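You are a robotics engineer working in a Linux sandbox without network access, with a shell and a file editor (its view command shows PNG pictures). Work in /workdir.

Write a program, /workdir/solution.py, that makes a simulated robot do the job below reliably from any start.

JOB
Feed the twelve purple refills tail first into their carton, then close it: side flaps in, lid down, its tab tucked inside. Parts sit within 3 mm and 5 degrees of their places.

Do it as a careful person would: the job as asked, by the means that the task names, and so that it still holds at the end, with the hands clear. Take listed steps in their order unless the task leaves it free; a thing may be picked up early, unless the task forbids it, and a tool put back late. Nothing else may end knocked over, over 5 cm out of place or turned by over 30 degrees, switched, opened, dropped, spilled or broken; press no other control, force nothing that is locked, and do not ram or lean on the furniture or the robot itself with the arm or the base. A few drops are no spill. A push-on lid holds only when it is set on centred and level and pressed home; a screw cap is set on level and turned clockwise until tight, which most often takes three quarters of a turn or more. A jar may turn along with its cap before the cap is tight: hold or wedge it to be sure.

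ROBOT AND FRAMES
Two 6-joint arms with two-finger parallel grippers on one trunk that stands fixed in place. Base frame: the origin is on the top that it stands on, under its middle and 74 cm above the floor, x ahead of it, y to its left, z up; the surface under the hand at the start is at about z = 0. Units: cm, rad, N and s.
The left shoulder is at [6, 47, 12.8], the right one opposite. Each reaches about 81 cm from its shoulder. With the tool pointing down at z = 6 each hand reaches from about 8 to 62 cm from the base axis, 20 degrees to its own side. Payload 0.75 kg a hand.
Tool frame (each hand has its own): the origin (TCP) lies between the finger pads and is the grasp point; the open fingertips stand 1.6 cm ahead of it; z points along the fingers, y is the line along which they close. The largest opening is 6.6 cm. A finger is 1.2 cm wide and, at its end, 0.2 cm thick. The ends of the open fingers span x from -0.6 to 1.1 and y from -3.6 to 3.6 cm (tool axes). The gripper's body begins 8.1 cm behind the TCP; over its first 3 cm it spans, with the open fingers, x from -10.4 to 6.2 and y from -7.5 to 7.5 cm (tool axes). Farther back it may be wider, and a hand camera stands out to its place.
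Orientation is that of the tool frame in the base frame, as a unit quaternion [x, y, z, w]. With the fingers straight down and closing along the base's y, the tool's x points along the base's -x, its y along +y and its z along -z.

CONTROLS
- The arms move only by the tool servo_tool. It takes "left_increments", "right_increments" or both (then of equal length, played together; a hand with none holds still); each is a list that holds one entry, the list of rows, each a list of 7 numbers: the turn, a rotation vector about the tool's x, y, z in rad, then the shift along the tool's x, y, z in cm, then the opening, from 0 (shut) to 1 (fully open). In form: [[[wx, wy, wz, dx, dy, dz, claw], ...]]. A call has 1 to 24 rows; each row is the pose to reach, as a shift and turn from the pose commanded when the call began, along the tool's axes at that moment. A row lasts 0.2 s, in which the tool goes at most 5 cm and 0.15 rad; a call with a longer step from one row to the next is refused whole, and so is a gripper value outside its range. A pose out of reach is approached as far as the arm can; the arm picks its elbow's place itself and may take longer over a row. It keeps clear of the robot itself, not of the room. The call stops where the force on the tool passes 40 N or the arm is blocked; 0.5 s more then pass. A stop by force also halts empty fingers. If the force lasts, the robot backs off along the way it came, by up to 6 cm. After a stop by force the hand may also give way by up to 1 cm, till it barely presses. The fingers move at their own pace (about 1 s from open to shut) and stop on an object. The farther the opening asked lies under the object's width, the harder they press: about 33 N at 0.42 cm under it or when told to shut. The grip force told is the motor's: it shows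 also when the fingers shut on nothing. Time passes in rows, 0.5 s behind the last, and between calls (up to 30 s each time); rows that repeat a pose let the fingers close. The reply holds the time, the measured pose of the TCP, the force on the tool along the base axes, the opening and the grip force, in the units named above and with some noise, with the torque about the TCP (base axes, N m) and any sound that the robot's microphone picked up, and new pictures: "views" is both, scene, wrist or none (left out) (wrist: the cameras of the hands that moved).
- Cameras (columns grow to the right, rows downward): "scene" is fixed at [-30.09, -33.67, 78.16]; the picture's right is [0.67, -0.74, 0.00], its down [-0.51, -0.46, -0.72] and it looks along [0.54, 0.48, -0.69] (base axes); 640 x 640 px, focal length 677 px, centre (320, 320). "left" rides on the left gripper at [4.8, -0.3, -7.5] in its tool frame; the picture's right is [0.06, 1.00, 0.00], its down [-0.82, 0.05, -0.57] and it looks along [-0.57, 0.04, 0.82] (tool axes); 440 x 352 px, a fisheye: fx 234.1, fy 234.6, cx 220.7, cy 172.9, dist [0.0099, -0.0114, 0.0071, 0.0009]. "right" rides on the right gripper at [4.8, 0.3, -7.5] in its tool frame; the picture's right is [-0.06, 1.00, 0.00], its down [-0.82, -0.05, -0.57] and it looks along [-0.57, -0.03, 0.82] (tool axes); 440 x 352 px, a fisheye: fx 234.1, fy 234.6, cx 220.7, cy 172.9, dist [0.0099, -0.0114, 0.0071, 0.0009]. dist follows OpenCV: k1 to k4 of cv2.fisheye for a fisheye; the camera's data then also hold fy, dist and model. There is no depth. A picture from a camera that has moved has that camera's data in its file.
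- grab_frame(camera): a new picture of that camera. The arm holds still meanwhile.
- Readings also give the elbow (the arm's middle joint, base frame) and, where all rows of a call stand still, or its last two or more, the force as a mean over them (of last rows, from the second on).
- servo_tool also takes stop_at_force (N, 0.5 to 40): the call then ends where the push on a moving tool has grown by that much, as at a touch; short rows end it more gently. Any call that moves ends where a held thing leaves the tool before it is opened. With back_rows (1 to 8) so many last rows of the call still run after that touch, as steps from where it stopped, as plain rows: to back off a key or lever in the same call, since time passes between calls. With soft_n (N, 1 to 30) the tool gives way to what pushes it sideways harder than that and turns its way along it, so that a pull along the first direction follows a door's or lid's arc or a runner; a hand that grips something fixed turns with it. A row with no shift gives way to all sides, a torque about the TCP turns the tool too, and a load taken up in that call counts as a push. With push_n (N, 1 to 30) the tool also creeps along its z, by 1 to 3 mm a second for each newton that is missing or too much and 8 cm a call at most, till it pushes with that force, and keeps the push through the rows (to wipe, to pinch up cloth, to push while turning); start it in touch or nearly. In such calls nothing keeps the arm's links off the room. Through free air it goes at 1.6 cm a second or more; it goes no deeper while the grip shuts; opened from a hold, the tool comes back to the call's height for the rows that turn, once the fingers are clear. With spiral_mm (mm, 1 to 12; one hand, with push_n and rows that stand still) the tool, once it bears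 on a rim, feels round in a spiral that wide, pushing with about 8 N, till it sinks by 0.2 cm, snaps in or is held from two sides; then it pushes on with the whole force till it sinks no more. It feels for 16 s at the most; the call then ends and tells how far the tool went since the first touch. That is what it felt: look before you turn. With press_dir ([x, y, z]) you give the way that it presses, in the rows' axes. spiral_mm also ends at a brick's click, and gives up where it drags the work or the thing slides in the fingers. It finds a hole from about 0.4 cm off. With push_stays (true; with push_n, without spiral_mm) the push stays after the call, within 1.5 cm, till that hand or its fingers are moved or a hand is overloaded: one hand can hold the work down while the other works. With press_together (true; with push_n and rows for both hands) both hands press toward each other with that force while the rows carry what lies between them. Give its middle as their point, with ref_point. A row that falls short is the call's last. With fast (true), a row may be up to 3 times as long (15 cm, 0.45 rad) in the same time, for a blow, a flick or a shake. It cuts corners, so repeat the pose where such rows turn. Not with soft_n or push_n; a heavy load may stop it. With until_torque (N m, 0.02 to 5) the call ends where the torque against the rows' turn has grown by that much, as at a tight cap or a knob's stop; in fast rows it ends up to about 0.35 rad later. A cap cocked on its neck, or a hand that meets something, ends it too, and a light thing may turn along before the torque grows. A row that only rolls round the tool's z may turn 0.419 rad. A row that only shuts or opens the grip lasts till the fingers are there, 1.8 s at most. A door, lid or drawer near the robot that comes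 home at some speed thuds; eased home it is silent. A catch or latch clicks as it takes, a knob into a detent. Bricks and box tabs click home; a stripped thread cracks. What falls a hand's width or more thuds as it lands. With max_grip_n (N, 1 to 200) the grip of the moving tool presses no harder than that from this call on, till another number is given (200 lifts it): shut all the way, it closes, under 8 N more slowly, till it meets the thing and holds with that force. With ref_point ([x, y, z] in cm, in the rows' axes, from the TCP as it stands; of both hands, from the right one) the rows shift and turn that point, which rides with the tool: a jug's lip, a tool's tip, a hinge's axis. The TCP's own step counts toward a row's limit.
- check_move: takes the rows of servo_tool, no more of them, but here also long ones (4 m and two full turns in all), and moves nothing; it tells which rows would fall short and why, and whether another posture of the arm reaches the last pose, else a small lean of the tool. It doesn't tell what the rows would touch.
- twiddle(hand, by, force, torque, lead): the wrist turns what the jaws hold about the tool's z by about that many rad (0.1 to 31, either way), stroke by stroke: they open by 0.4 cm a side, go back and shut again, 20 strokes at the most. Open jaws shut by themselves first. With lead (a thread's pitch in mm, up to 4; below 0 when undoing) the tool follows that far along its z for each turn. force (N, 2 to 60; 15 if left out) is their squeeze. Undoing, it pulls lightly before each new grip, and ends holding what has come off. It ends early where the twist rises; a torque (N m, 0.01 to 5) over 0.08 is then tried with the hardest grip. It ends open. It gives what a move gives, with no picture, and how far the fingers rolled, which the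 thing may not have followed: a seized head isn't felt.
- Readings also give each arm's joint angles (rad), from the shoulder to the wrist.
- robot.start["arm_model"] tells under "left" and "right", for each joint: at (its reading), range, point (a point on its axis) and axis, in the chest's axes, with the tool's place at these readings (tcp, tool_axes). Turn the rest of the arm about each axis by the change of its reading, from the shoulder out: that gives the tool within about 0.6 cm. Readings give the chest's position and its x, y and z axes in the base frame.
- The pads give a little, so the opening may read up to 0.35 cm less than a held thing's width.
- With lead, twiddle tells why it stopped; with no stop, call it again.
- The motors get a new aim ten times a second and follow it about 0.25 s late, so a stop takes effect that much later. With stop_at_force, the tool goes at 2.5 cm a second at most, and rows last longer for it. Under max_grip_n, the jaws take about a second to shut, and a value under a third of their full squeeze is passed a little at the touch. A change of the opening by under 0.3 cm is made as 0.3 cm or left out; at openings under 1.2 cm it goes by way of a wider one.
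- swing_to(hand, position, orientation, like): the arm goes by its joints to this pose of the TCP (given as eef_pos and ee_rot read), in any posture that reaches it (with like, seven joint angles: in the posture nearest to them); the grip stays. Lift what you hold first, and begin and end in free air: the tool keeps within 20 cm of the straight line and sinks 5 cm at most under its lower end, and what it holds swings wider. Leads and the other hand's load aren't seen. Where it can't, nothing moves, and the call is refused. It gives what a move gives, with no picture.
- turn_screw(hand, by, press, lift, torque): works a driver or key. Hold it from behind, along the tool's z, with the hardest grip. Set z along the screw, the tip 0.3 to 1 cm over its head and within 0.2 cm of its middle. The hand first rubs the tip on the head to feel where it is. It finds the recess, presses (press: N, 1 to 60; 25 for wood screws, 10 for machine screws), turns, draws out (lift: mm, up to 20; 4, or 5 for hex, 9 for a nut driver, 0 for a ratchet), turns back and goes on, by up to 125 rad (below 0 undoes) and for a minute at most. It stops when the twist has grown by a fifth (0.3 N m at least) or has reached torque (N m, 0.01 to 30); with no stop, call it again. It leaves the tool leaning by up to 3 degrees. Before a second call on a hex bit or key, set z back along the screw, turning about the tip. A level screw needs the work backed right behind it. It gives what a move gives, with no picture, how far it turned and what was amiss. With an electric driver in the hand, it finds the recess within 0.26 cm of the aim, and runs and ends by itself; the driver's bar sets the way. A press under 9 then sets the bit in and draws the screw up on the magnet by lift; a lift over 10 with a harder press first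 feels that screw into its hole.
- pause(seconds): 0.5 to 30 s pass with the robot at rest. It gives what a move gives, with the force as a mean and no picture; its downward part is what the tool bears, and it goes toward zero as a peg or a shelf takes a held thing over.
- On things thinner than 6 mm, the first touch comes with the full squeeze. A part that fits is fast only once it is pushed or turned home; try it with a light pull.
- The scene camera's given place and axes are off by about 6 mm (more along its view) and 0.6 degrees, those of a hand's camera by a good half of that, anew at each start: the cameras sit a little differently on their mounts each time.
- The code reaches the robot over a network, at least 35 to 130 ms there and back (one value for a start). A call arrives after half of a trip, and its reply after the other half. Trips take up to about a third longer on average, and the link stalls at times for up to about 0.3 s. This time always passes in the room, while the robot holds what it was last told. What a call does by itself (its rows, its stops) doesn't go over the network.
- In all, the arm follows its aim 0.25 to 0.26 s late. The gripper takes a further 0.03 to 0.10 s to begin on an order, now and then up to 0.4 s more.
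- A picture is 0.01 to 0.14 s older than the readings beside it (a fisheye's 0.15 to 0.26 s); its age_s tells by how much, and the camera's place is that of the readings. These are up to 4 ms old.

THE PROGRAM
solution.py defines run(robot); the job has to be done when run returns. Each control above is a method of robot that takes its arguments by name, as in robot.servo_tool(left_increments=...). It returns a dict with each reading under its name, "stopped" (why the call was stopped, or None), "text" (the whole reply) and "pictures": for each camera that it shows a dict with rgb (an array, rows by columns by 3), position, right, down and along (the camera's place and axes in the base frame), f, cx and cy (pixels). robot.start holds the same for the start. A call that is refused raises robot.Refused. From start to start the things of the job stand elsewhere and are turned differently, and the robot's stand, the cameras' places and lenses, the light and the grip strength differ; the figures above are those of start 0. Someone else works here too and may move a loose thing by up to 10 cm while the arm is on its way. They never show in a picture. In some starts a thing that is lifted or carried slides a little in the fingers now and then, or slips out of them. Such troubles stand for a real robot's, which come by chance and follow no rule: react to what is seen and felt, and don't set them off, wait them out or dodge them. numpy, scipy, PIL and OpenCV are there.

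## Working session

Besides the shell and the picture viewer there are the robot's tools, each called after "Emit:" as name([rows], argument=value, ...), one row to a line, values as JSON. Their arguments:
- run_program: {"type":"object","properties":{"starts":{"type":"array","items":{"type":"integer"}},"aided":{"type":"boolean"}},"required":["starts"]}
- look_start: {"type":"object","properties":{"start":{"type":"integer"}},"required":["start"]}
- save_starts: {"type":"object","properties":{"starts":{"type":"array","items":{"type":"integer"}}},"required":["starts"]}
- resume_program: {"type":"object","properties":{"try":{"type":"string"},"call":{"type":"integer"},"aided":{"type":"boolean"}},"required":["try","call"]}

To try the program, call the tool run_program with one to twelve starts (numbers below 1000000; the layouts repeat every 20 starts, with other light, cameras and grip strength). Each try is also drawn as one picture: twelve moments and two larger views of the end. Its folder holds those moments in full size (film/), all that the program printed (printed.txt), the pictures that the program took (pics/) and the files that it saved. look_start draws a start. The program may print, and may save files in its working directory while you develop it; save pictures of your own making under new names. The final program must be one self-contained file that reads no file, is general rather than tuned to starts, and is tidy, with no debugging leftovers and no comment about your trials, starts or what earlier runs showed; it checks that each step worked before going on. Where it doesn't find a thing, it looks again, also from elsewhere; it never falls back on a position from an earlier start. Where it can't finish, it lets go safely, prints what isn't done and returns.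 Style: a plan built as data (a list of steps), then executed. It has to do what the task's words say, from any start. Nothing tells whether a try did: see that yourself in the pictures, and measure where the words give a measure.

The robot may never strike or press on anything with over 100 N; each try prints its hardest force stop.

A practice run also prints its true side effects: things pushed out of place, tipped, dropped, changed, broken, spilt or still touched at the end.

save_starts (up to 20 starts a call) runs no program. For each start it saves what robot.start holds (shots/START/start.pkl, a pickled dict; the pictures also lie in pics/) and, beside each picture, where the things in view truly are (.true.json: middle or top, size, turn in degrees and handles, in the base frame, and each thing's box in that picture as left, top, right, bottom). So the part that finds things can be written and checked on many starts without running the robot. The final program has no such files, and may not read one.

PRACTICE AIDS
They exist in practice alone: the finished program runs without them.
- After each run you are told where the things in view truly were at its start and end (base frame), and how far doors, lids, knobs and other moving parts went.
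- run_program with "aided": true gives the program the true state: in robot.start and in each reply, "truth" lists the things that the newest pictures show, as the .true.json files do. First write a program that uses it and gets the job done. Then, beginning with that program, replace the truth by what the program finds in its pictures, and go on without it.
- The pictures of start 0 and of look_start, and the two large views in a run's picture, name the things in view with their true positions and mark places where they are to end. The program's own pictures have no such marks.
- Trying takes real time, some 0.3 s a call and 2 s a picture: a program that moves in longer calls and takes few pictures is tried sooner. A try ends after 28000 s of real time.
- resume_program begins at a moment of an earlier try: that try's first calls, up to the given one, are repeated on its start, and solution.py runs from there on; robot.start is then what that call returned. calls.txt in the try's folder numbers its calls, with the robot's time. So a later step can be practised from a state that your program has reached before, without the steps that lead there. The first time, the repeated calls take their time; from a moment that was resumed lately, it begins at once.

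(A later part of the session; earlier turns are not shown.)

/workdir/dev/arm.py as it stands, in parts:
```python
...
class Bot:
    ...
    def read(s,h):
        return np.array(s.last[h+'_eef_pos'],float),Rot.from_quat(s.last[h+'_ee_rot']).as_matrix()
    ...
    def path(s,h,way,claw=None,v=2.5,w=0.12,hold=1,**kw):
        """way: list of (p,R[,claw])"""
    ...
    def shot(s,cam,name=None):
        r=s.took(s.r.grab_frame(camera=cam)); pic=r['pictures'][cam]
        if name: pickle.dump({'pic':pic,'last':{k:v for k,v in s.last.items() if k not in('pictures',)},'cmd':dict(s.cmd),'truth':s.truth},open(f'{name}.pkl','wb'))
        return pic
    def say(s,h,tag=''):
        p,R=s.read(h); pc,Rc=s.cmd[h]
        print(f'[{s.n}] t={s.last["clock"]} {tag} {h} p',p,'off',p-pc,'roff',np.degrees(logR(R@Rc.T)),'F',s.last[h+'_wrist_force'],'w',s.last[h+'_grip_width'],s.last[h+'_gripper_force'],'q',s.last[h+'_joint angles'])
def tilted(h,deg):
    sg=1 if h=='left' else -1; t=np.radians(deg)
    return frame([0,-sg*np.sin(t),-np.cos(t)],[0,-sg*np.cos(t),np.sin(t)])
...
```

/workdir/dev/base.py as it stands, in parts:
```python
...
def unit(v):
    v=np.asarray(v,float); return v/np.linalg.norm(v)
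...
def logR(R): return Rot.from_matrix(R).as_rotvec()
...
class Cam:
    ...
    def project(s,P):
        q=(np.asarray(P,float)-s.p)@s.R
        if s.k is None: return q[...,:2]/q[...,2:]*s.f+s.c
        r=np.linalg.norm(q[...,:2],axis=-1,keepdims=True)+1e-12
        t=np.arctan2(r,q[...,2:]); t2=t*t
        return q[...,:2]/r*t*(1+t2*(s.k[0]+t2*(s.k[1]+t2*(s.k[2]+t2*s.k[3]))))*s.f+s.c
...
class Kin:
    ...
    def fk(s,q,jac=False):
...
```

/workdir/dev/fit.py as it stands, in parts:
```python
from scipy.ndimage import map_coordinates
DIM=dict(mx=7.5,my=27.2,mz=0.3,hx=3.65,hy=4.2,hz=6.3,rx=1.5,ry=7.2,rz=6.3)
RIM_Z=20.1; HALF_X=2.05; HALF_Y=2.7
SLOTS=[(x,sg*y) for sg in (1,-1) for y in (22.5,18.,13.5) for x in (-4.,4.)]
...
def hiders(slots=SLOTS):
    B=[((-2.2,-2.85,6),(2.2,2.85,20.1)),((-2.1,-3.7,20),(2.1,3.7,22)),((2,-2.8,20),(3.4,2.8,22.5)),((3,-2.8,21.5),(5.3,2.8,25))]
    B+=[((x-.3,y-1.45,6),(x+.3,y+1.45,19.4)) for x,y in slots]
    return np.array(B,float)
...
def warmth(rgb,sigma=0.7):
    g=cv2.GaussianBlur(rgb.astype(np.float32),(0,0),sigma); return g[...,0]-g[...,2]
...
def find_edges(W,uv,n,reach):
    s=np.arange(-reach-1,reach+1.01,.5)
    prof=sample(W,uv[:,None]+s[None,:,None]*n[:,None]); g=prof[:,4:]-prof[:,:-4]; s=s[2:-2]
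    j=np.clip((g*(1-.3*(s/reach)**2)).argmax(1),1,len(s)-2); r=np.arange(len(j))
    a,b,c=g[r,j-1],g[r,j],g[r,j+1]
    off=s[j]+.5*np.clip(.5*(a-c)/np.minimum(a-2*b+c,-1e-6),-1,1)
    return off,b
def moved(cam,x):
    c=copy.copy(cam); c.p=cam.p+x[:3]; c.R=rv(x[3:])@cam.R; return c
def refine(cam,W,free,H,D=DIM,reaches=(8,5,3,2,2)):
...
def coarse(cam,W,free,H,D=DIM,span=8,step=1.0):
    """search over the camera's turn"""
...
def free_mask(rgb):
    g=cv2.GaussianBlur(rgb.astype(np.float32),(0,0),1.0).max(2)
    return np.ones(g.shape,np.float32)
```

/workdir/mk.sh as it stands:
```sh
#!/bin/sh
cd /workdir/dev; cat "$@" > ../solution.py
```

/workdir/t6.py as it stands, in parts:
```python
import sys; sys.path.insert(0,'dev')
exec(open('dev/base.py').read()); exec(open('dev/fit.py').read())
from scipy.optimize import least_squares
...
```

View /workdir/v/a.png

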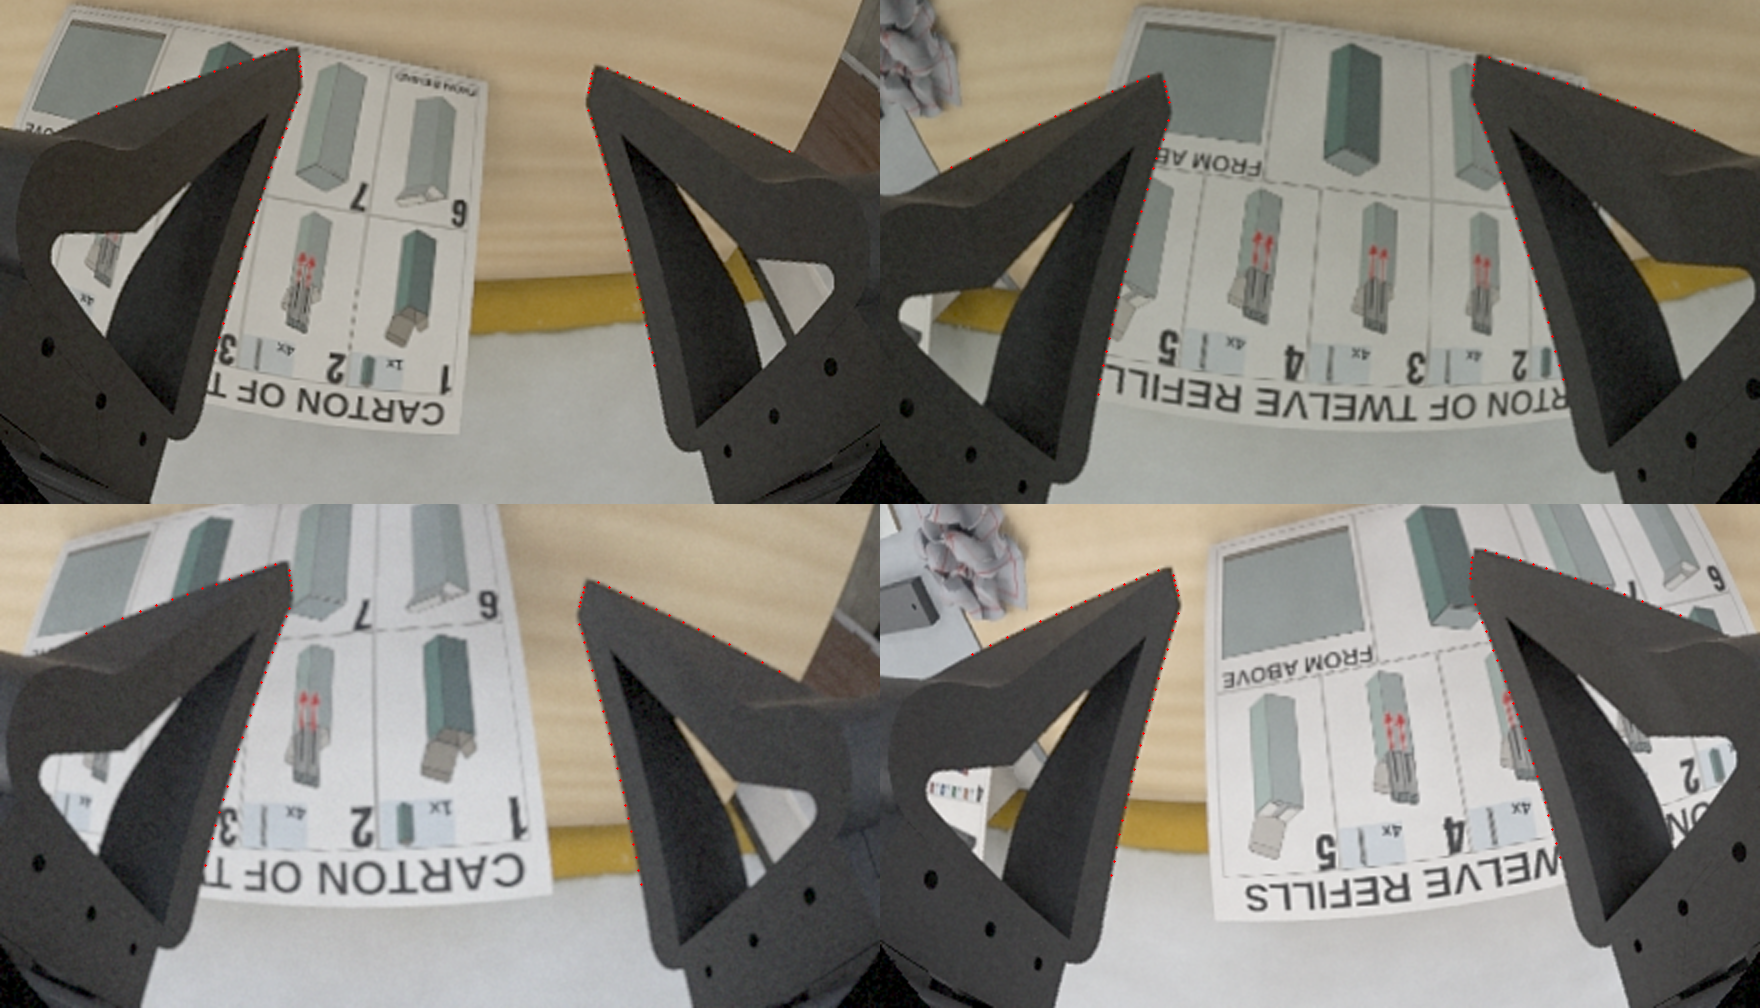

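```bash
cd /workdir; python3 - <<'E'
import re
s=open('dev/fit.py').read()
s=s.replace("DIM=dict(mx=7.5,my=27.2,mz=0.3,hx=3.65,hy=4.2,hz=6.3,rx=1.5,ry=7.2,rz=6.3)","DIM=dict(mx=8.47,my=26.95,mz=0.8,hx=3.77,hy=4.16,hz=6.85,rx=1.55,ry=7.17,rz=5.9)")
s+='''
FINGER=np.array([[1.852,5.299,-3.171],[.858,3.332,1.637],[-.105,3.286,1.532],[-2.067,3.772,-4.5]])
def finger_points():
    P=[];T=[]
    for m in (1,-1):
        W=FINGER*[1,m,1]
        for a,t in ((0,np.linspace(.05,.92,14)),(1,np.linspace(.25,.75,5)),(2,np.linspace(.04,.95,24))):
            P.append(W[a]+t[:,None]*(W[a+1]-W[a])); T.append(np.tile(m*unit(W[a+1]-W[a]),(len(t),1)))
    return np.concatenate(P),np.concatenate(T)
def mount(pic,p,R):
    """the hand camera in the tool frame, from the outline of the open fingers"""
    c=Cam(pic); c.p=R.T@(c.p-p); c.R=R.T@c.R
    L=np.sqrt(cv2.GaussianBlur(c.rgb.astype(np.float32),(0,0),.7).mean(2)); P,T=finger_points(); x=np.zeros(6)
    prior=np.diag(1/np.array([.3,.3,.4,.0035,.0035,.0035])**2)/9
    for reach in (20,12,6,3,2):
        m=moved(c,x); uv=m.project(P); t=m.project(P+.02*T)-uv; n=np.stack([-t[:,1],t[:,0]],1); n/=np.linalg.norm(n,axis=1)[:,None]
        off,g=find_edges(L,uv,n,reach); ok=g>.3*np.median(g)
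        J=np.stack([((moved(c,x+e).project(P)-uv)*n).sum(1)/1e-4 for e in np.eye(6)*1e-4],1); dx=np.zeros(6)
        for _ in range(10):
            res=off-J@dx; w=ok/(1+(res/max(.5,reach/5))**2); dx=np.linalg.solve(J.T@(J*w[:,None])+prior,J.T@(w*off)-prior@x)
        x+=dx
    return moved(c,x),np.median(abs(res))
'''
open('dev/fit.py','w').write(s)
E
cat > t7.py <<'E'
exec(open('dev/base.py').read()); exec(open('dev/fit.py').read())
np.set_printoptions(precision=2,suppress=True,linewidth=150)
O=np.array([18.8,.5,0]); H=hiders()
d=pickle.load(open('shots/0/start.pkl','rb')); h='left'
K=Kin(d['arm_model'][h],np.array(d['chest position']))
rd=lambda d:(np.array(d[h+'_eef_pos']),Rot.from_quat(d[h+'_ee_rot']).as_matrix())
M,e=mount(d['pictures'][h],*rd(d)); print(M.p,e)
for i in range(8):
    d=pickle.load(open(f'runs/003_start0/a{i}.pkl','rb')); c=Cam(d['pic']); c.p-=O
    p,R=rd(d['last']); m,e=mount(d['pic'],p,R)
    W=warmth(c.rgb); fr=free_mask(c.rgb); t=time.time()
    c,o=refine(coarse(c,W,fr,H),W,fr,H)
    Rt=c.R@M.R.T; pt=c.p-Rt@M.p+O
    q=np.array(d['last'][h+'_joint angles']); pk,Rk,J,_=K.fk(q,True)
    e6=np.r_[pt-p,logR(Rt@R.T)]
    print(m.p,'| fk-read',pk-p,'| dp',pt-p,'dR',np.degrees(e6[3:]),'dq',np.degrees(np.linalg.lstsq(J,e6)[0])[[0,1,3,4,5,6]],round(time.time()-t,2))
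E
python3 t7.py
```

```text
[ 4.9  -0.4  -7.74] 0.07280261383497219
[ 4.9  -0.42 -7.75] | fk-read [ 0.01 -0.04 -0.04] | dp [ 0.45 -0.03 -0.8 ] dR [ 2.76 -4.54 -2.19] dq [ 2.21  0.7  -0.11 -4.71 -1.12 -1.31] 0.11
[ 4.9  -0.41 -7.74] | fk-read [-0.01 -0.   -0.03] | dp [ 0.42 -0.33 -0.58] dR [ 1.75 -4.4  -1.26] dq [ 1.7   0.82 -0.4  -4.41 -0.75 -0.75] 0.11
[ 4.9  -0.41 -7.74] | fk-read [ 0.06  0.01 -0.03] | dp [ 0.17 -0.55 -0.49] dR [ 1.24 -4.63 -0.65] dq [ 1.89  0.9  -0.74 -4.73 -0.52 -0.65] 0.12
[ 4.9  -0.41 -7.74] | fk-read [-0.03 -0.03 -0.03] | dp [ 0.14 -0.44 -0.54] dR [ 1.15 -4.53 -1.82] dq [ 1.46  0.86 -0.51 -4.1  -0.69 -0.97] 0.1
[ 4.9  -0.41 -7.75] | fk-read [ 0.02 -0.01 -0.  ] | dp [-0.22 -0.4  -0.54] dR [ 1.29 -5.13 -2.43] dq [ 2.04  0.65 -0.32 -5.11 -0.93 -0.25] 0.09
[ 4.9  -0.41 -7.74] | fk-read [ 0.03 -0.04 -0.04] | dp [ 0.16 -0.25 -0.62] dR [ 1.48 -4.66 -2.11] dq [ 1.8   0.55  0.04 -4.33 -1.26 -0.86] 0.08
[ 4.9  -0.4  -7.75] | fk-read [ 0.01 -0.01  0.01] | dp [ 0.41 -0.05 -0.7 ] dR [ 2.39 -4.53 -1.54] dq [ 3.18  0.54  0.06 -5.41 -1.91  0.61] 0.07
[ 4.9  -0.4  -7.75] | fk-read [-0.01  0.01 -0.04] | dp [ 0.21 -0.02 -0.72] dR [ 2.6  -4.73 -2.34] dq [ 3.53  0.56 -0.01 -5.74 -2.07  0.99] 0.06
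```

```bash
cd /workdir; cat > dev/hand.py <<'E'

class Hand:
    def __init__(s,b,h,O):
        s.b=b; s.h=h; s.O=np.array(O,float); s.sg=1 if h=='left' else -1
        s.M,_=mount(b.r.start['pictures'][h],*b.read(h)) if 'arm_model' in b.r.start and b.r.start['clock']==0 else (None,0)
        s.dp=np.zeros(3); s.dR=np.eye(3); s.known=False; s.slots=list(SLOTS); s.k=0
    def true(s):
        p,R=s.b.read(s.h); return p-s.O+s.dp,s.dR@R
    def cam(s,pic):
        p,R=s.true(); c=Cam(pic); c.p=p+R@s.M.p; c.R=R@s.M.R; return c
    def see(s,name=None,quiet=False):
        pic=s.b.shot(s.h); c=s.cam(pic); H=hiders(s.slots); W=warmth(c.rgb); fr=free_mask(c.rgb)
        p0,R0=s.true()
        c=coarse(c,W,fr,H,span=3 if s.known else 8); c,o=refine(c,W,fr,H); s.known=True
        Rt=c.R@s.M.R.T; pt=c.p-Rt@s.M.p; p,R=s.b.read(s.h)
        s.dp=pt-(p-s.O); s.dR=Rt@R.T
        if not quiet: print(f'[{s.b.n}] see',name,s.h,'p',pt,'jump',pt-p0,np.degrees(logR(Rt@R0.T)),'dp',s.dp,'dR',np.degrees(logR(s.dR)),len(o['k']),round(np.median(abs(o['res'])),2))
        if name: pickle.dump(dict(pic=pic,cam=(c.p,c.R),M=(s.M.p,s.M.R),last={k:v for k,v in s.b.last.items() if k!='pictures'},truth=s.b.truth,O=s.O,slots=s.slots,h=s.h),open(f'{s.b.n:03d}_{name}.pkl','wb'))
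        return c
    def way(s,way,**kw):
        p0,R0=s.true(); pc,Rc=s.b.cmd[s.h]
        return s.b.path(s.h,[(pc+np.array(t[0])-p0,t[1]@R0.T@Rc,*t[2:]) for t in way],**kw)
    def go(s,p,R,**kw): return s.way([(p,R)],**kw)
    def settle(s,p,R,tol=.06,n=4,loud=False,**kw):
        for i in range(n):
            pt,Rt=s.true(); e=np.array(p)-pt; a=logR(R@Rt.T)
            if loud: print('   settle',e,np.degrees(a))
            if np.linalg.norm(e)<tol and np.linalg.norm(a)<.005: break
            s.go(p,R,**kw)
    def claw(s,c,hold=3,**kw): return s.b.path(s.h,[(*s.b.cmd[s.h],c)],hold=hold,**kw)
    def swing(s,p,R,like=None): return s.b.swing(s.h,np.array(p)+s.O-s.dp,s.dR.T@R,like)
def tr(b,O,near=None,r=3.6):
    out=[]
    for t in b.truth or []:
        c=np.array(t['centre'])-O
        if 'now' in t: out.append(f"{t['name'][18:]} {t['now']}")
        elif 'carton' in t['name']: out.append(f"carton {c} {t['yaw']} {t['tilt']}")
        elif not any(np.linalg.norm(c-[x,y,10.3])<.15 for x,y in SLOTS): out.append(f"\n       refill {c} yaw {t['yaw']} tilt {t['tilt']} {t['foot_top_z']}")
    print('   truth:',' | '.join(sorted(out,key=lambda s:s[0]=='\n')))
E
cat > dev/e2.py <<'E'
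def run(robot):
    b=Bot(robot); O=np.array([18.8,.5,0])
    L=Hand(b,'left',O)
    b.go('left',[27,22,33]); b.go('right',[28,-25,34])
    R=tilted('left',40)
    L.swing([0,20,30],R,like=[.8,-.4,0,2,.5,.9,2.3]); L.see('ov')
    for n,(sx,sy) in enumerate([(-4,22.5),(4,22.5)]):
        g=np.array([sx,sy+.5,19.0])
        L.go(g+[0,0,3],R,claw=.4); L.settle(g+[0,0,3],R,loud=True); L.see('pre'); L.settle(g+[0,0,3],R,loud=True); L.see('pre')
        L.settle(g,R,loud=True); L.see('at'); L.settle(g,R,loud=True)
        r=L.claw(0,hold=5); b.say('left','shut'); L.see('shut'); tr(b,O)
        p,Rt=L.true(); mid=Rt.T@(np.array([sx,sy,10.3])-p); print('mid in tool',mid); mid[1]=0
        L.slots.remove((sx,sy))
        L.go(p+[0,0,7],Rt,v=1.5); b.say('left'); L.see('up'); p,Rt=L.true(); print('   pred',p+Rt@mid); tr(b,O)
        def at(c): return np.array(c)-R@mid
        L.way([(at([sx,sy,32]),R),(at([0,0,32]),R)]); L.settle(at([0,0,32]),R,loud=True); L.see('over'); p,Rt=L.true(); print('   pred',p+Rt@mid); tr(b,O)
        L.settle(at([0,0,30]),R,loud=True); L.see('over'); p,Rt=L.true(); print('   pred',p+Rt@mid); tr(b,O); b.shot('scene')
        tg=[[0,0,14],[0,-1,14],[0,-1.5,14],[0,-2,14],[0,-1.3,14],[1.2,-1.3,14],[2.2,-1.3,14],[1.4,-1.3,13]] if n==0 else [[-.5,0,14],[-1.2,0,14],[-2.2,0,14],[0,1,14],[0,1.5,14],[1.,1.4,14],[1.5,1.4,14]]
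        for c in tg:
            L.settle(at(c),R,n=2,v=1.5); b.say('left'); L.see('in'); p,Rt=L.true(); print('   want',c,'pred',p+Rt@mid); tr(b,O)
        L.claw(.2); b.say('left'); L.see('rel'); tr(b,O)
        L.go([0,0,27],R); L.see('after'); tr(b,O)
        L.go([0,15,29],R)
E
./mk.sh base.py arm.py fit.py hand.py e2.py
```

```text
(no output)
```

Emit:
run_program(starts=[0], aided=true)

```text
start 0: the program ran to its end; ended at 125 s after 129 calls; force stops 0; side effects: none; picture: runs/004_start0/film.png
truly, at the start (base frame, cm): purple ink refill middle [14.8, 14.0, 10.3], turned 180.0 degrees; purple ink refill middle [22.8, 14.0, 10.3], turned 180.0 degrees; purple ink refill middle [14.8, 18.5, 10.3], turned 180.0 degrees; purple ink refill middle [22.8, 18.5, 10.3], turned 180.0 degrees; purple ink refill middle [14.8, 23.0, 10.3], turned 180.0 degrees; purple ink refill middle [22.8, 23.0, 10.3], turned 180.0 degrees; purple ink refill middle [14.8, -13.0, 10.3], turned 180.0 degrees; purple ink refill middle [22.8, -13.0, 10.3], turned 180.0 degrees; purple ink refill middle [14.8, -17.5, 10.3], turned 180.0 degrees; purple ink refill middle [22.8, -17.5, 10.3], turned 180.0 degrees; purple ink refill middle [14.8, -22.0, 10.3], turned 180.0 degrees; purple ink refill middle [22.8, -22.0, 10.3], turned 180.0 degrees; purple ink carton tuck tab middle [23.4, 0.5, 24.1], turned to 12.0 degrees (shut 100.0, open 0.0); purple ink carton lid middle [22.0, 0.5, 21.7], turned to 122.0 degrees (shut 0.0, open 150.0); purple ink carton right flap middle [19.0, -2.7, 21.0], turned to 118.0 degrees (shut 0.0, open 140.0); purple ink carton left flap middle [19.0, 3.6, 21.1], turned to 112.0 degrees (shut 0.0, open 140.0)
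truly, at the end (base frame, cm): purple ink refill middle [14.8, 14.0, 10.3], turned 141.0 degrees; purple ink refill middle [22.8, 14.0, 10.3], turned 141.0 degrees; purple ink refill middle [14.8, 18.5, 10.3], turned 141.0 degrees; purple ink refill middle [22.8, 18.5, 10.3], turned 141.0 degrees; purple ink refill middle [20.9, 0.1, 10.5], turned -27.0 degrees; purple ink refill middle [20.0, 1.7, 10.5], turned 0.0 degrees; purple ink refill middle [14.8, -13.0, 10.3], turned 141.0 degrees; purple ink refill middle [22.8, -13.0, 10.3], turned 141.0 degrees; purple ink refill middle [14.8, -17.5, 10.3], turned 141.0 degrees; purple ink refill middle [22.8, -17.5, 10.3], turned 141.0 degrees; purple ink refill middle [14.8, -22.0, 10.3], turned 141.0 degrees; purple ink refill middle [22.8, -22.0, 10.3], turned 141.0 degrees; purple ink carton left flap middle [19.0, 3.5, 21.1], turned to 112.0 degrees (shut 0.0, open 140.0); purple ink carton tuck tab middle [23.6, 0.5, 24.1], turned to 12.0 degrees (shut 100.0, open 0.0); purple ink carton lid middle [22.2, 0.5, 21.7], turned to 123.0 degrees (shut 0.0, open 150.0); purple ink carton right flap middle [19.0, -2.7, 21.0], turned to 118.0 degrees (shut 0.0, open 140.0)
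truly, parts that move: purple ink carton tuck tab turns from 100 (shut) to 0 (open) degrees: 12 at the start, 12 to 12 on the way, 12 at the end; purple ink carton lid turns from 0 (shut) to 150 (open) degrees: 122 at the start, 121.7 to 123.4 on the way, 123 at the end; purple ink carton right flap turns from 0 (shut) to 140 (open) degrees: 118 at the start, 118 to 118 on the way, 118 at the end; purple ink carton left flap turns from 0 (shut) to 140 (open) degrees: 112 at the start, 112 to 112 on the way, 112 at the end
2  3.07 23.52] off [ 0.47 -0.15 -1.13] roff [1.11 0.26 0.04] F [4.9, -8.7, 2.4] w 0.07 32.8 q [1.168, -0.079, 0.0, 1.812, 0.412, 0.761, 2.602]
[118] see in left p [-0.2   2.06 23.  ] jump [-0.42  0.05  0.07] [-0.19 -1.01 -0.13] dp [-0.12 -0.51 -0.52] dR [ 1.61 -4.7  -2.62] 200 0.13
   want [0, 1.5, 14] pred [-0.    1.51 14.2 ]
   truth: left flap 112.0 | lid 123.2 | right flap 118.0 | tuck tab 12.0 | 
       refill [ 1.8 -0.2 10.6] yaw -153.0 tilt 87 [1.5, 19.6] | 
       refill [ 0.   1.5 14.2] yaw -35.0 tilt 92 [5.1, 23.2]
[120] t=117.2  left p [20.08  2.97 23.34] off [-0.25  0.22 -0.89] roff [ 1.09  0.36 -0.38] F [-1.6, 4.0, -1.5] w 0.07 33.4 q [1.124, -0.049, 0.0, 1.784, 0.461, 0.796, 2.55]
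[121] see in left p [ 1.53  1.88 22.69] jump [ 0.37 -0.08 -0.13] [0.23 1.12 0.09] dp [ 0.25 -0.59 -0.65] dR [ 1.82 -3.57 -2.56] 147 0.25
   want [1.0, 1.4, 14] pred [ 1.35  1.45 13.88]
   truth: left flap 112.0 | lid 123.1 | tuck tab 12.0 | right flap 118.0 | 
       refill [ 1.8 -0.2 10.6] yaw -158.0 tilt 87 [1.5, 19.6] | 
       refill [ 1.1  1.4 13.9] yaw -84.0 tilt 90 [4.8, 22.9]
[123] t=119.6  left p [20.03  2.8  23.31] off [ 0.04  0.18 -1.25] roff [1.71 0.59 0.19] F [1.6, -1.3, -0.5] w 0.07 33.3 q [1.138, -0.051, 0.0, 1.784, 0.429, 0.78, 2.569]
[124] see in left p [ 1.61  1.56 22.82] jump [ 0.14 -0.15  0.17] [ 0.31  0.19 -0.05] dp [ 0.38 -0.74 -0.49] dR [ 2.12 -3.37 -2.62] 150 0.32
   want [1.5, 1.4, 14] pred [ 1.6   1.16 14.01]
   truth: left flap 112.0 | lid 123.1 | tuck tab 12.0 | right flap 118.0 | 
       refill [ 2.1 -0.3 10.5] yaw -86.0 tilt 90 [1.5, 19.6] | 
       refill [ 1.2  1.2 13.9] yaw -50.0 tilt 92 [4.8, 22.9]
[125] t=121.3  left p [19.94  2.74 23.36] off [-0.05  0.12 -1.2 ] roff [1.6  0.84 0.18] F [0.0, -2.5, 1.7] w 1.29 0.0 q [1.138, -0.051, 0.0, 1.784, 0.436, 0.78, 2.569]
[126] see rel left p [ 1.54  1.79 22.7 ] jump [ 0.02  0.29 -0.17] [-0.59  0.25  0.05] dp [ 0.4  -0.45 -0.66] dR [ 1.53 -3.13 -2.56] 169 0.34
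   truth: left flap 112.0 | lid 123.0 | tuck tab 12.0 | right flap 118.0 | 
       refill [ 2.1 -0.4 10.5] yaw -27.0 tilt 90 [1.5, 19.5] | 
       refill [ 1.2  1.2 10.5] yaw 0.0 tilt 92 [1.5, 19.5]
[128] see after left p [-1.11  0.26 27.09] jump [-1.23  0.04  0.05] [-0.28 -3.23  0.48] dp [-0.83 -0.41 -0.61] dR [ 1.34 -6.36 -2.03] 367 0.24
   truth: tuck tab 12.0 | lid 123.0 | left flap 112.0 | right flap 118.0 | 
       refill [ 2.1 -0.4 10.5] yaw -27.0 tilt 90 [1.5, 19.5] | 
       refill [ 1.2  1.2 10.5] yaw 0.0 tilt 92 [1.5, 19.5]
```

```bash
cd /workdir; cat $(ls -d runs/* | tail -1)/printed.txt | cut -c1-190
```

```text
[4] see ov left p [ 0.4  19.94 28.77] jump [ 0.39 -0.   -0.73] [ 2.84 -4.47 -1.77] dp [ 0.39 -0.   -0.73] dR [ 2.84 -4.47 -1.77] 372 0.13
   settle [-0.11 -0.15 -0.12] [ 0.51 -0.06 -1.48]
   settle [ 0.2  -0.08  0.09] [ 0.07 -0.09  0.4 ]
   settle [ 0.18 -0.07  0.23] [-0.38 -0.27  0.62]
   settle [-0.01  0.02  0.19] [-0.07 -0.04  0.04]
[10] see pre left p [-4.14 23.03 21.69] jump [-0.17  0.06 -0.16] [-0.07  0.02 -0.26] dp [ 0.23  0.06 -0.89] dR [ 2.76 -4.46 -2.02] 295 0.13
   settle [ 0.14 -0.03  0.31] [ 0.01 -0.16 -0.01]
   settle [ 0.01 -0.03 -0.21] [ 0.09 -0.09 -0.03]
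   settle [-0.09 -0.05 -0.25] [ 0.15  0.12 -0.18]
   settle [-0.09  0.1  -0.24] [0.25 0.48 0.13]
[15] see pre left p [-4.05 22.94 22.14] jump [-0.02  0.    0.02] [-0.19 -0.09  0.16] dp [ 0.21  0.06 -0.86] dR [ 2.57 -4.55 -1.86] 301 0.12
   settle [ 0.05  0.06 -3.14] [0.17 0.16 0.02]
   settle [ 0.13 -0.05  0.02] [ 0.24 -0.02  0.25]
   settle [ 0.02 -0.11  0.28] [-0.42 -0.32 -0.19]
   settle [-0.03 -0.09  0.31] [-0.48 -0.14 -0.42]
[20] see at left p [-4.19 22.94 19.01] jump [-0.15  0.04 -0.08] [ 0.47 -0.07 -0.47] dp [ 0.06  0.1  -0.94] dR [ 3.03 -4.62 -2.35] 266 0.11
   settle [ 0.19  0.06 -0.01] [-0.32 -0.18  0.79]
   settle [-0.01  0.06 -0.12] [-0.    0.2   0.16]
   settle [-0.1   0.09 -0.21] [ 0.34  0.06 -0.21]
   settle [-0.06 -0.01 -0.05] [ 0.26  0.19 -0.08]
[25] t=27.3 shut left p [14.8  23.49 19.89] off [ 0.01  0.16 -0.41] roff [0.55 0.22 0.15] F [2.5, 0.9, 2.7] w 0.07 32.7 q [0.813, -0.749, 0.0, 2.466, 0.642, 0.955, 2.204]
[26] see shut left p [-3.96 23.07 18.99] jump [-0.02 -0.01  0.04] [-0.13 -0.01 -0.08] dp [ 0.04  0.08 -0.9 ] dR [ 2.9  -4.64 -2.42] 197 0.1
   truth: left flap 112.0 | lid 121.9 | tuck tab 12.0 | carton [ 0.   0.  10.7] -90.0 0
mid in tool [-5.16  0.08  7.02]
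[27] t=29.2  left p [14.8  23.52 26.48] off [ 0.01  0.19 -0.82] roff [0.95 0.48 0.12] F [-1.5, 2.8, -5.6] w 0.07 33.3 q [0.813, -0.754, 0.0, 2.244, 0.565, 1.148, 2.356]
[28] see up left p [-3.73 23.02 25.61] jump [ 0.23 -0.08  0.03] [-0.15  0.08  1.03] dp [ 0.27  0.   -0.87] dR [ 2.79 -4.54 -1.39] 264 0.13
   pred [-3.73 22.49 16.91]
   truth: left flap 112.0 | lid 121.9 | tuck tab 12.0 | right flap 118.0 | 
       refill [-3.6 22.4 16.9] yaw -152.0 tilt 90 [7.9, 25.9]
   settle [-0.33  0.19  0.11] [-0.46 -0.09  0.03]
   settle [-0.16  0.42  0.33] [-0.49 -0.26  0.01]
   settle [-0.08  0.11  0.08] [-0.19  0.27 -0.17]
   settle [ 0.03  0.03 -0.02] [ 0.14  0.14 -0.02]
[33] see over left p [-0.92 -0.21 41.04] jump [-0.89 -0.73  0.33] [-1.57 -0.98  1.38] dp [-0.62 -0.73 -0.54] dR [ 1.29 -5.5   0.08] 344 0.27
   pred [-0.74 -1.02 32.37]
   truth: tuck tab 12.0 | lid 121.9 | left flap 112.0 | right flap 118.0 | 
       refill [-0.1 -1.  32.3] yaw -84.0 tilt 90 [23.3, 41.4]
   settle [ 0.92  0.76 -2.35] [ 1.7   1.12 -1.41]
   settle [0.25 0.02 0.07] [-0.17 -0.44  0.17]
   settle [ 0.09 -0.04  0.12] [-0.16 -0.14  0.06]
   settle [ 0.06  0.   -0.1 ] [0.31 0.1  0.26]
[38] see over left p [ 1.16  0.88 38.6 ] jump [ 1.19  0.26 -0.15] [-0.1   1.55 -0.48] dp [ 0.56 -0.47 -0.69] dR [ 1.17 -3.96 -0.41] 347 0.15
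   pred [ 0.94  0.3  29.91]
   truth: tuck tab 12.0 | lid 121.9 | left flap 112.0 | right flap 118.0 | 
       refill [ 0.6  0.2 29.9] yaw -162.0 tilt 89 [20.9, 38.9]
[41] t=45.3  left p [18.05  1.91 23.48] off [ 0.01  0.47 -1.07] roff [1.53 0.62 0.58] F [-1.6, 5.6, -2.3] w 0.07 32.9 q [1.185, -0.038, 0.0, 1.763, 0.421, 0.792, 2.588]
[42] see in left p [-0.83  0.97 22.85] jump [-0.65  0.03  0.06] [ 0.19 -0.68 -2.23] dp [-0.08 -0.44 -0.63] dR [ 1.29 -4.65 -2.64] 210 0.12
   want [0, 0, 14] pred [-0.74  0.44 14.15]
   truth: left flap 112.0 | lid 121.9 | right flap 118.0 | tuck tab 12.0 | 
       refill [-0.8  0.4 14.1] yaw -5.0 tilt 91 [5.1, 23.1]
[44] t=47.9  left p [18.89  0.32 23.31] off [-0.03  0.17 -1.17] roff [ 1.34  0.17 -0.57] F [-0.1, 2.3, 0.7] w 0.07 33.4 q [1.185, 0.016, 0.0, 1.705, 0.408, 0.785, 2.623]
[45] see in left p [-0.17 -0.67 22.72] jump [-0.18 -0.04  0.04] [ 0.2  -0.29  0.03] dp [-0.26 -0.49 -0.59] dR [ 1.5  -4.94 -2.62] 211 0.18
   want [0, -1, 14] pred [-0.09 -1.23 14.03]
   truth: right flap 118.0 | lid 121.9 | left flap 112.0 | tuck tab 12.0 | 
       refill [-0.1 -1.2 14. ] yaw -27.0 tilt 91 [5.0, 23.0]
[47] t=50.1  left p [19.01  0.02 23.18] off [-0.18  0.36 -1.3 ] roff [ 1.74  0.34 -0.1 ] F [-3.7, 8.6, -2.5] w 0.07 33.3 q [1.185, 0.028, 0.0, 1.691, 0.408, 0.791, 2.637]
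[48] see in left p [-0.09 -0.97 22.61] jump [-0.03 -0.01  0.02] [-0.1  -0.06  0.02] dp [-0.3  -0.49 -0.57] dR [ 1.4  -5.   -2.59] 206 0.18
   want [0, -1.5, 14] pred [-0.07 -1.49 13.92]
   truth: right flap 118.0 | lid 121.9 | left flap 112.0 | tuck tab 12.0 | 
       refill [-0.1 -1.4 13.9] yaw 82.0 tilt 90 [4.8, 22.9]
[49] t=51.2  left p [19.13 -0.43 23.22] off [-0.14  0.38 -1.34] roff [ 1.95  0.27 -0.25] F [-2.9, 10.4, -3.8] w 0.07 32.9 q [1.185, 0.044, 0.0, 1.67, 0.407, 0.799, 2.637]
[50] see in left p [ 0.02 -1.45 22.67] jump [-0.02 -0.03  0.02] [ 0.2  -0.07  0.01] dp [-0.31 -0.52 -0.55] dR [ 1.61 -5.06 -2.58] 208 0.12
   want [0, -2, 14] pred [ 0.03 -1.94 13.97]
   truth: right flap 118.0 | lid 121.8 | left flap 112.0 | tuck tab 12.0 | 
       refill [ 0.  -1.6 13.9] yaw 99.0 tilt 90 [4.8, 22.9]
[52] t=53.4  left p [19.13  0.16 23.24] off [-0.13 -0.34 -1.58] roff [ 1.74  0.69 -0.07] F [2.6, -8.8, 1.1] w 0.07 33.0 q [1.176, 0.023, 0.0, 1.702, 0.428, 0.784, 2.618]
[53] see in left p [-0.03 -0.66 22.58] jump [-0.05  0.2  -0.11] [-0.4  -0.1  -0.07] dp [-0.36 -0.32 -0.66] dR [ 1.21 -5.17 -2.64] 208 0.17
   want [0, -1.3, 14] pred [-0.02 -1.3  13.89]
   truth: right flap 118.0 | lid 121.8 | left flap 112.0 | tuck tab 12.0 | 
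       refill [ 0.1 -1.1 13.9] yaw 93.0 tilt 90 [4.9, 22.9]
[55] t=55.6  left p [20.55  0.14 23.51] off [-0.07  0.29 -1.13] roff [1.24 0.49 0.07] F [-2.6, 8.2, -3.4] w 0.07 32.4 q [1.145, 0.042, 0.0, 1.665, 0.431, 0.817, 2.601]
[56] see in left p [ 1.81 -0.77 22.96] jump [ 0.42 -0.09  0.12] [0.58 1.04 0.09] dp [ 0.06 -0.41 -0.55] dR [ 1.77 -4.12 -2.58] 236 0.2
   want [1.2, -1.3, 14] pred [ 1.66 -1.27 14.27]
   truth: lid 121.7 | right flap 118.0 | tuck tab 12.0 | left flap 112.0 | 
       refill [ 1.5 -1.  14.1] yaw 92.0 tilt 90 [5.1, 23.2]
[58] t=57.8  left p [20.96  0.   23.49] off [-0.26  0.04 -0.6 ] roff [ 1.01  0.39 -0.55] F [-0.2, -1.1, 3.8] w 0.07 33.0 q [1.14, 0.044, 0.0, 1.669, 0.44, 0.799, 2.569]
[59] see in left p [ 2.12 -0.85 22.87] jump [-0.1   0.06 -0.08] [-0.24 -0.23  0.01] dp [-0.04 -0.35 -0.62] dR [ 1.53 -4.36 -2.55] 238 0.12
   want [2.2, -1.3, 14] pred [ 2.16 -1.49 14.18]
   truth: lid 121.7 | tuck tab 12.0 | right flap 118.0 | left flap 112.0 | 
       refill [ 2.  -1.3 14.1] yaw 61.0 tilt 91 [5.1, 23.1]
[61] t=60.1  left p [20.24  0.27 21.8 ] off [ 0.2   0.28 -1.45] roff [1.61 0.71 0.22] F [-1.1, 3.8, -3.1] w 0.07 32.9 q [1.157, 0.044, 0.0, 1.716, 0.429, 0.766, 2.592]
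[62] see in left p [ 1.49 -0.74 21.32] jump [ 0.09 -0.16  0.14] [ 0.11  0.41 -0.33] dp [ 0.05 -0.51 -0.48] dR [ 1.62 -3.95 -2.89] 184 0.29
   want [1.4, -1.3, 13] pred [ 1.39 -1.18 12.62]
   truth: lid 122.4 | right flap 118.0 | left flap 112.0 | tuck tab 12.0 | 
       refill [ 1.2 -0.8 12.5] yaw 81.0 tilt 90 [3.4, 21.5]
[63] t=61.9  left p [20.19  0.28 21.77] off [ 0.15  0.29 -1.48] roff [1.8  0.59 0.35] F [-0.8, 3.8, -2.6] w 1.29 0.0 q [1.159, 0.044, 0.0, 1.714, 0.419, 0.768, 2.601]
[64] see rel left p [ 1.57 -0.49 21.15] jump [ 0.13  0.25 -0.14] [-0.28  0.3   0.15] dp [ 0.18 -0.27 -0.62] dR [ 1.33 -3.66 -2.73] 196 0.28
   truth: lid 123.4 | right flap 118.0 | left flap 112.0 | tuck tab 12.0 | 
       refill [ 1.8 -0.4 10.5] yaw 180.0 tilt 87 [1.5, 19.5]
[66] see after left p [ 0.7  -0.42 26.52] jump [ 0.54 -0.24 -0.05] [0.11 0.5  0.74] dp [ 0.72 -0.5  -0.67] dR [ 1.45 -3.15 -2.  ] 355 0.32
   truth: tuck tab 12.0 | lid 123.4 | right flap 118.0 | left flap 112.0 | 
       refill [ 1.8 -0.4 10.5] yaw 180.0 tilt 87 [1.5, 19.5]
   settle [-0.04 -0.28 -0.26] [ 0.67 -0.18  0.03]
   settle [ 0.03 -0.19 -0.1 ] [ 0.14  0.17 -0.02]
   settle [-0.01 -0.16 -0.1 ] [0.17 0.34 0.01]
   settle [0.08 0.06 0.19] [-0.45 -0.11 -0.11]
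[73] see pre left p [ 3.23 23.64 21.4 ] jump [-0.67  0.71 -0.44] [ 2.16 -0.26 -0.13] dp [ 0.04  0.2  -1.11] dR [ 3.61 -3.37 -2.18] 264 0.15
   settle [ 0.77 -0.64  0.6 ] [-2.27 -0.27  0.34]
   settle [ 0.03 -0.02  0.06] [ 0.07 -0.13  0.18]
   settle [ 0.02 -0.01  0.04] [ 0.1  -0.11  0.25]
   settle [-0.09 -0.07  0.1 ] [-0.09  0.11 -0.16]
[78] see pre left p [ 3.97 22.98 21.91] jump [-0.09 -0.06  0.01] [ 0.23 -0.11 -0.17] dp [-0.05  0.14 -1.1 ] dR [ 3.84 -3.47 -2.36] 279 0.14
   settle [ 0.03  0.02 -2.91] [-0.48  0.01 -0.1 ]
   settle [ 0.09  0.2  -0.67] [0.65 0.7  0.3 ]
   settle [-0.03  0.11 -0.08] [0.03 0.2  0.02]
   settle [0.01 0.   0.08] [-0.07  0.1  -0.04]
[83] see at left p [ 3.85 23.13 18.91] jump [-0.12  0.02 -0.05] [-0.05  0.22 -0.39] dp [-0.17  0.16 -1.15] dR [ 3.78 -3.27 -2.75] 253 0.13
   settle [ 0.15 -0.13  0.09] [ 0.1  -0.51  0.48]
   settle [-0.04 -0.22  0.23] [-0.27 -0.36 -0.17]
   settle [0.01 0.02 0.19] [-0.16 -0.37 -0.42]
   settle [0.03 0.03 0.18] [-0.27 -0.26 -0.37]
[88] t=86.9 shut left p [22.83 23.28 20.21] off [-0.34  0.14 -0.81] roff [ 1.07  1.16 -0.34] F [-3.5, -0.5, -0.2] w 0.07 32.7 q [0.522, -0.503, 0.0, 2.321, 0.777, 1.054, 1.838]
[89] see shut left p [ 3.8  22.95 19.11] jump [-0.06  0.01  0.05] [ 0.11 -0.12  0.04] dp [-0.23  0.17 -1.1 ] dR [ 3.89 -3.39 -2.71] 227 0.13
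   truth: left flap 112.0 | lid 123.3 | tuck tab 12.0 | carton [ 0.   0.  10.7] -90.0 0 | 
       refill [ 1.8 -0.4 10.5] yaw 180.0 tilt 87 [1.5, 19.5]
mid in tool [-5.3  -0.17  7.04]
[90] t=88.8  left p [23.09 23.15 27.08] off [-0.08  0.01 -0.94] roff [ 0.96  1.35 -0.5 ] F [0.6, -0.4, -4.6] w 0.07 33.2 q [0.517, -0.522, 0.0, 2.101, 0.709, 1.236, 2.011]
[91] see up left p [ 4.32 22.77 25.97] jump [ 0.26 -0.04 -0.  ] [-0.05 -0.08  1.  ] dp [ 0.03  0.12 -1.11] dR [ 3.88 -3.43 -1.71] 290 0.13
   pred [ 4.33 22.31 17.17]
   truth: left flap 112.0 | tuck tab 12.0 | lid 123.3 | right flap 118.0 | 
       refill [ 1.8 -0.4 10.5] yaw 180.0 tilt 87 [1.5, 19.5] | 
       refill [ 4.4 22.3 17.2] yaw -35.0 tilt 90 [8.2, 26.2]
   settle [-0.21  0.    0.18] [-0.27  0.88 -0.36]
   settle [ 0.06  0.06 -0.09] [ 0.   -0.02 -0.23]
   settle [ 0.07  0.06 -0.11] [ 0.   -0.02 -0.23]
   settle [ 0.04  0.1  -0.12] [0.24 0.28 0.45]
[97] see over left p [-0.94 -0.42 41.28] jump [-0.88 -0.87  0.55] [-2.67 -2.4   1.49] dp [-0.85 -0.75 -0.56] dR [ 1.29 -5.82 -0.05] 312 0.25
   pred [-0.56 -1.26 32.51]
   truth: tuck tab 12.0 | lid 123.3 | right flap 118.0 | left flap 112.0 | 
       refill [ 1.8 -0.4 10.5] yaw 180.0 tilt 87 [1.5, 19.5] | 
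       refill [ 0.3 -1.2 32.6] yaw -66.0 tilt 91 [23.5, 41.6]
   settle [ 0.94  0.88 -2.48] [ 2.46  2.41 -1.14]
   settle [-0.13  0.28  0.54] [-0.56 -0.42 -0.81]
   settle [-0.02  0.01  0.36] [-0.76 -0.24 -0.29]
   settle [-0.03 -0.03  0.14] [-0.28 -0.02  0.35]
[102] see over left p [ 1.44  0.76 38.94] jump [ 1.45  0.26 -0.1 ] [ 0.01  1.95 -0.31] dp [ 0.6  -0.49 -0.65] dR [ 1.29 -3.88 -0.38] 315 0.2
   pred [ 1.14  0.25 30.14]
   truth: tuck tab 12.0 | lid 123.3 | left flap 112.0 | right flap 118.0 | 
       refill [ 1.8 -0.4 10.5] yaw 180.0 tilt 87 [1.5, 19.5] | 
       refill [ 0.8  0.2 30.2] yaw -160.0 tilt 89 [21.2, 39.2]
[105] t=105.9  left p [17.5   1.61 23.99] off [ 0.16  0.21 -0.69] roff [ 0.6   0.31 -0.16] F [0.6, 2.3, 2.2] w 0.07 33.3 q [1.203, -0.047, 0.0, 1.763, 0.415, 0.775, 2.595]
[106] see in left p [-1.99  0.7  23.43] jump [-1.3   0.07  0.09] [ 0.11 -2.17 -2.11] dp [-0.69 -0.41 -0.56] dR [ 1.33 -6.07 -2.47] 248 0.24
   want [-0.5, 0, 14] pred [-1.62  0.07 14.64]
   truth: left flap 112.0 | right flap 118.0 | lid 123.3 | tuck tab 12.0 | 
       refill [ 1.8 -0.4 10.5] yaw 180.0 tilt 87 [1.5, 19.5] | 
       refill [-1.3  0.1 14.6] yaw -36.0 tilt 92 [5.6, 23.6]
[108] t=108.1  left p [18.24  1.32 23.37] off [-0.22  0.25 -1.12] roff [ 1.26  0.49 -0.25] F [-4.1, 7.0, -2.4] w 0.07 32.6 q [1.182, -0.016, 0.0, 1.738, 0.436, 0.801, 2.635]
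[109] see in left p [-0.76  0.53 22.67] jump [ 0.49  0.13 -0.14] [-0.07  1.19 -0.02] dp [-0.2  -0.29 -0.7 ] dR [ 1.24 -4.88 -2.51] 202 0.18
   want [-1.2, 0, 14] pred [-1.02  0.07 13.87]
   truth: left flap 112.0 | right flap 118.0 | lid 123.3 | tuck tab 12.0 | 
       refill [ 1.8 -0.4 10.5] yaw 180.0 tilt 87 [1.5, 19.5] | 
       refill [-1.   0.  13.9] yaw 178.0 tilt 89 [4.9, 22.9]
[111] t=110.4  left p [16.99  1.22 23.59] off [ 0.41 -0.16 -1.34] roff [1.58 0.59 0.12] F [4.5, -7.6, 1.2] w 0.07 32.6 q [1.227, -0.033, 0.0, 1.752, 0.372, 0.775, 2.698]
[112] see in left p [-2.4   0.26 23.05] jump [-0.39 -0.17  0.16] [ 0.   -0.93 -0.01] dp [-0.59 -0.46 -0.54] dR [ 1.27 -5.81 -2.51] 292 0.23
   want [-2.2, 0, 14] pred [-2.25 -0.2  14.25]
   truth: left flap 112.0 | right flap 118.0 | lid 123.3 | tuck tab 12.0 | 
       refill [ 1.8 -0.4 10.5] yaw -180.0 tilt 87 [1.5, 19.5] | 
       refill [-2.  -0.1 14.2] yaw -39.0 tilt 90 [5.2, 23.2]
[114] t=112.8  left p [19.19  2.53 23.25] off [-0.16 -0.1  -1.46] roff [ 1.61  1.16 -0.33] F [-1.1, -1.8, -2.5] w 0.07 33.2 q [1.143, -0.038, 0.0, 1.77, 0.463, 0.812, 2.573]
[115] see in left p [ 0.69  1.48 22.66] jump [ 0.89 -0.1  -0.06] [0.56 2.12 0.04] dp [ 0.3  -0.55 -0.59] dR [ 1.78 -3.68 -2.51] 142 0.24
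   want [0, 1, 14] pred [ 0.31  1.12 13.85]
   truth: left flap 112.0 | lid 123.3 | right flap 118.0 | tuck tab 12.0 | 
       refill [ 1.8 -0.3 10.5] yaw -180.0 tilt 87 [1.5, 19.5] | 
       refill [ 0.   1.3 13.8] yaw 165.0 tilt 89 [4.8, 22.8]
[117] t=115.0  left p [18.72  3.07 23.52] off [ 0.47 -0.15 -1.13] roff [1.11 0.26 0.04] F [4.9, -8.7, 2.4] w 0.07 32.8 q [1.168, -0.079, 0.0, 1.812, 0.412, 0.761, 2.602]
[118] see in left p [-0.2   2.06 23.  ] jump [-0.42  0.05  0.07] [-0.19 -1.01 -0.13] dp [-0.12 -0.51 -0.52] dR [ 1.61 -4.7  -2.62] 200 0.13
   want [0, 1.5, 14] pred [-0.    1.51 14.2 ]
   truth: left flap 112.0 | lid 123.2 | right flap 118.0 | tuck tab 12.0 | 
       refill [ 1.8 -0.2 10.6] yaw -153.0 tilt 87 [1.5, 19.6] | 
       refill [ 0.   1.5 14.2] yaw -35.0 tilt 92 [5.1, 23.2]
[120] t=117.2  left p [20.08  2.97 23.34] off [-0.25  0.22 -0.89] roff [ 1.09  0.36 -0.38] F [-1.6, 4.0, -1.5] w 0.07 33.4 q [1.124, -0.049, 0.0, 1.784, 0.461, 0.796, 2.55]
[121] see in left p [ 1.53  1.88 22.69] jump [ 0.37 -0.08 -0.13] [0.23 1.12 0.09] dp [ 0.25 -0.59 -0.65] dR [ 1.82 -3.57 -2.56] 147 0.25
   want [1.0, 1.4, 14] pred [ 1.35  1.45 13.88]
   truth: left flap 112.0 | lid 123.1 | tuck tab 12.0 | right flap 118.0 | 
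       refill [ 1.8 -0.2 10.6] yaw -158.0 tilt 87 [1.5, 19.6] | 
       refill [ 1.1  1.4 13.9] yaw -84.0 tilt 90 [4.8, 22.9]
[123] t=119.6  left p [20.03  2.8  23.31] off [ 0.04  0.18 -1.25] roff [1.71 0.59 0.19] F [1.6, -1.3, -0.5] w 0.07 33.3 q [1.138, -0.051, 0.0, 1.784, 0.429, 0.78, 2.569]
[124] see in left p [ 1.61  1.56 22.82] jump [ 0.14 -0.15  0.17] [ 0.31  0.19 -0.05] dp [ 0.38 -0.74 -0.49] dR [ 2.12 -3.37 -2.62] 150 0.32
   want [1.5, 1.4, 14] pred [ 1.6   1.16 14.01]
   truth: left flap 112.0 | lid 123.1 | tuck tab 12.0 | right flap 118.0 | 
       refill [ 2.1 -0.3 10.5] yaw -86.0 tilt 90 [1.5, 19.6] | 
       refill [ 1.2  1.2 13.9] yaw -50.0 tilt 92 [4.8, 22.9]
[125] t=121.3  left p [19.94  2.74 23.36] off [-0.05  0.12 -1.2 ] roff [1.6  0.84 0.18] F [0.0, -2.5, 1.7] w 1.29 0.0 q [1.138, -0.051, 0.0, 1.784, 0.436, 0.78, 2.569]
[126] see rel left p [ 1.54  1.79 22.7 ] jump [ 0.02  0.29 -0.17] [-0.59  0.25  0.05] dp [ 0.4  -0.45 -0.66] dR [ 1.53 -3.13 -2.56] 169 0.34
   truth: left flap 112.0 | lid 123.0 | tuck tab 12.0 | right flap 118.0 | 
       refill [ 2.1 -0.4 10.5] yaw -27.0 tilt 90 [1.5, 19.5] | 
       refill [ 1.2  1.2 10.5] yaw 0.0 tilt 92 [1.5, 19.5]
[128] see after left p [-1.11  0.26 27.09] jump [-1.23  0.04  0.05] [-0.28 -3.23  0.48] dp [-0.83 -0.41 -0.61] dR [ 1.34 -6.36 -2.03] 367 0.24
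   truth: tuck tab 12.0 | lid 123.0 | left flap 112.0 | right flap 118.0 | 
       refill [ 2.1 -0.4 10.5] yaw -27.0 tilt 90 [1.5, 19.5] | 
       refill [ 1.2  1.2 10.5] yaw 0.0 tilt 92 [1.5, 19.5]
```

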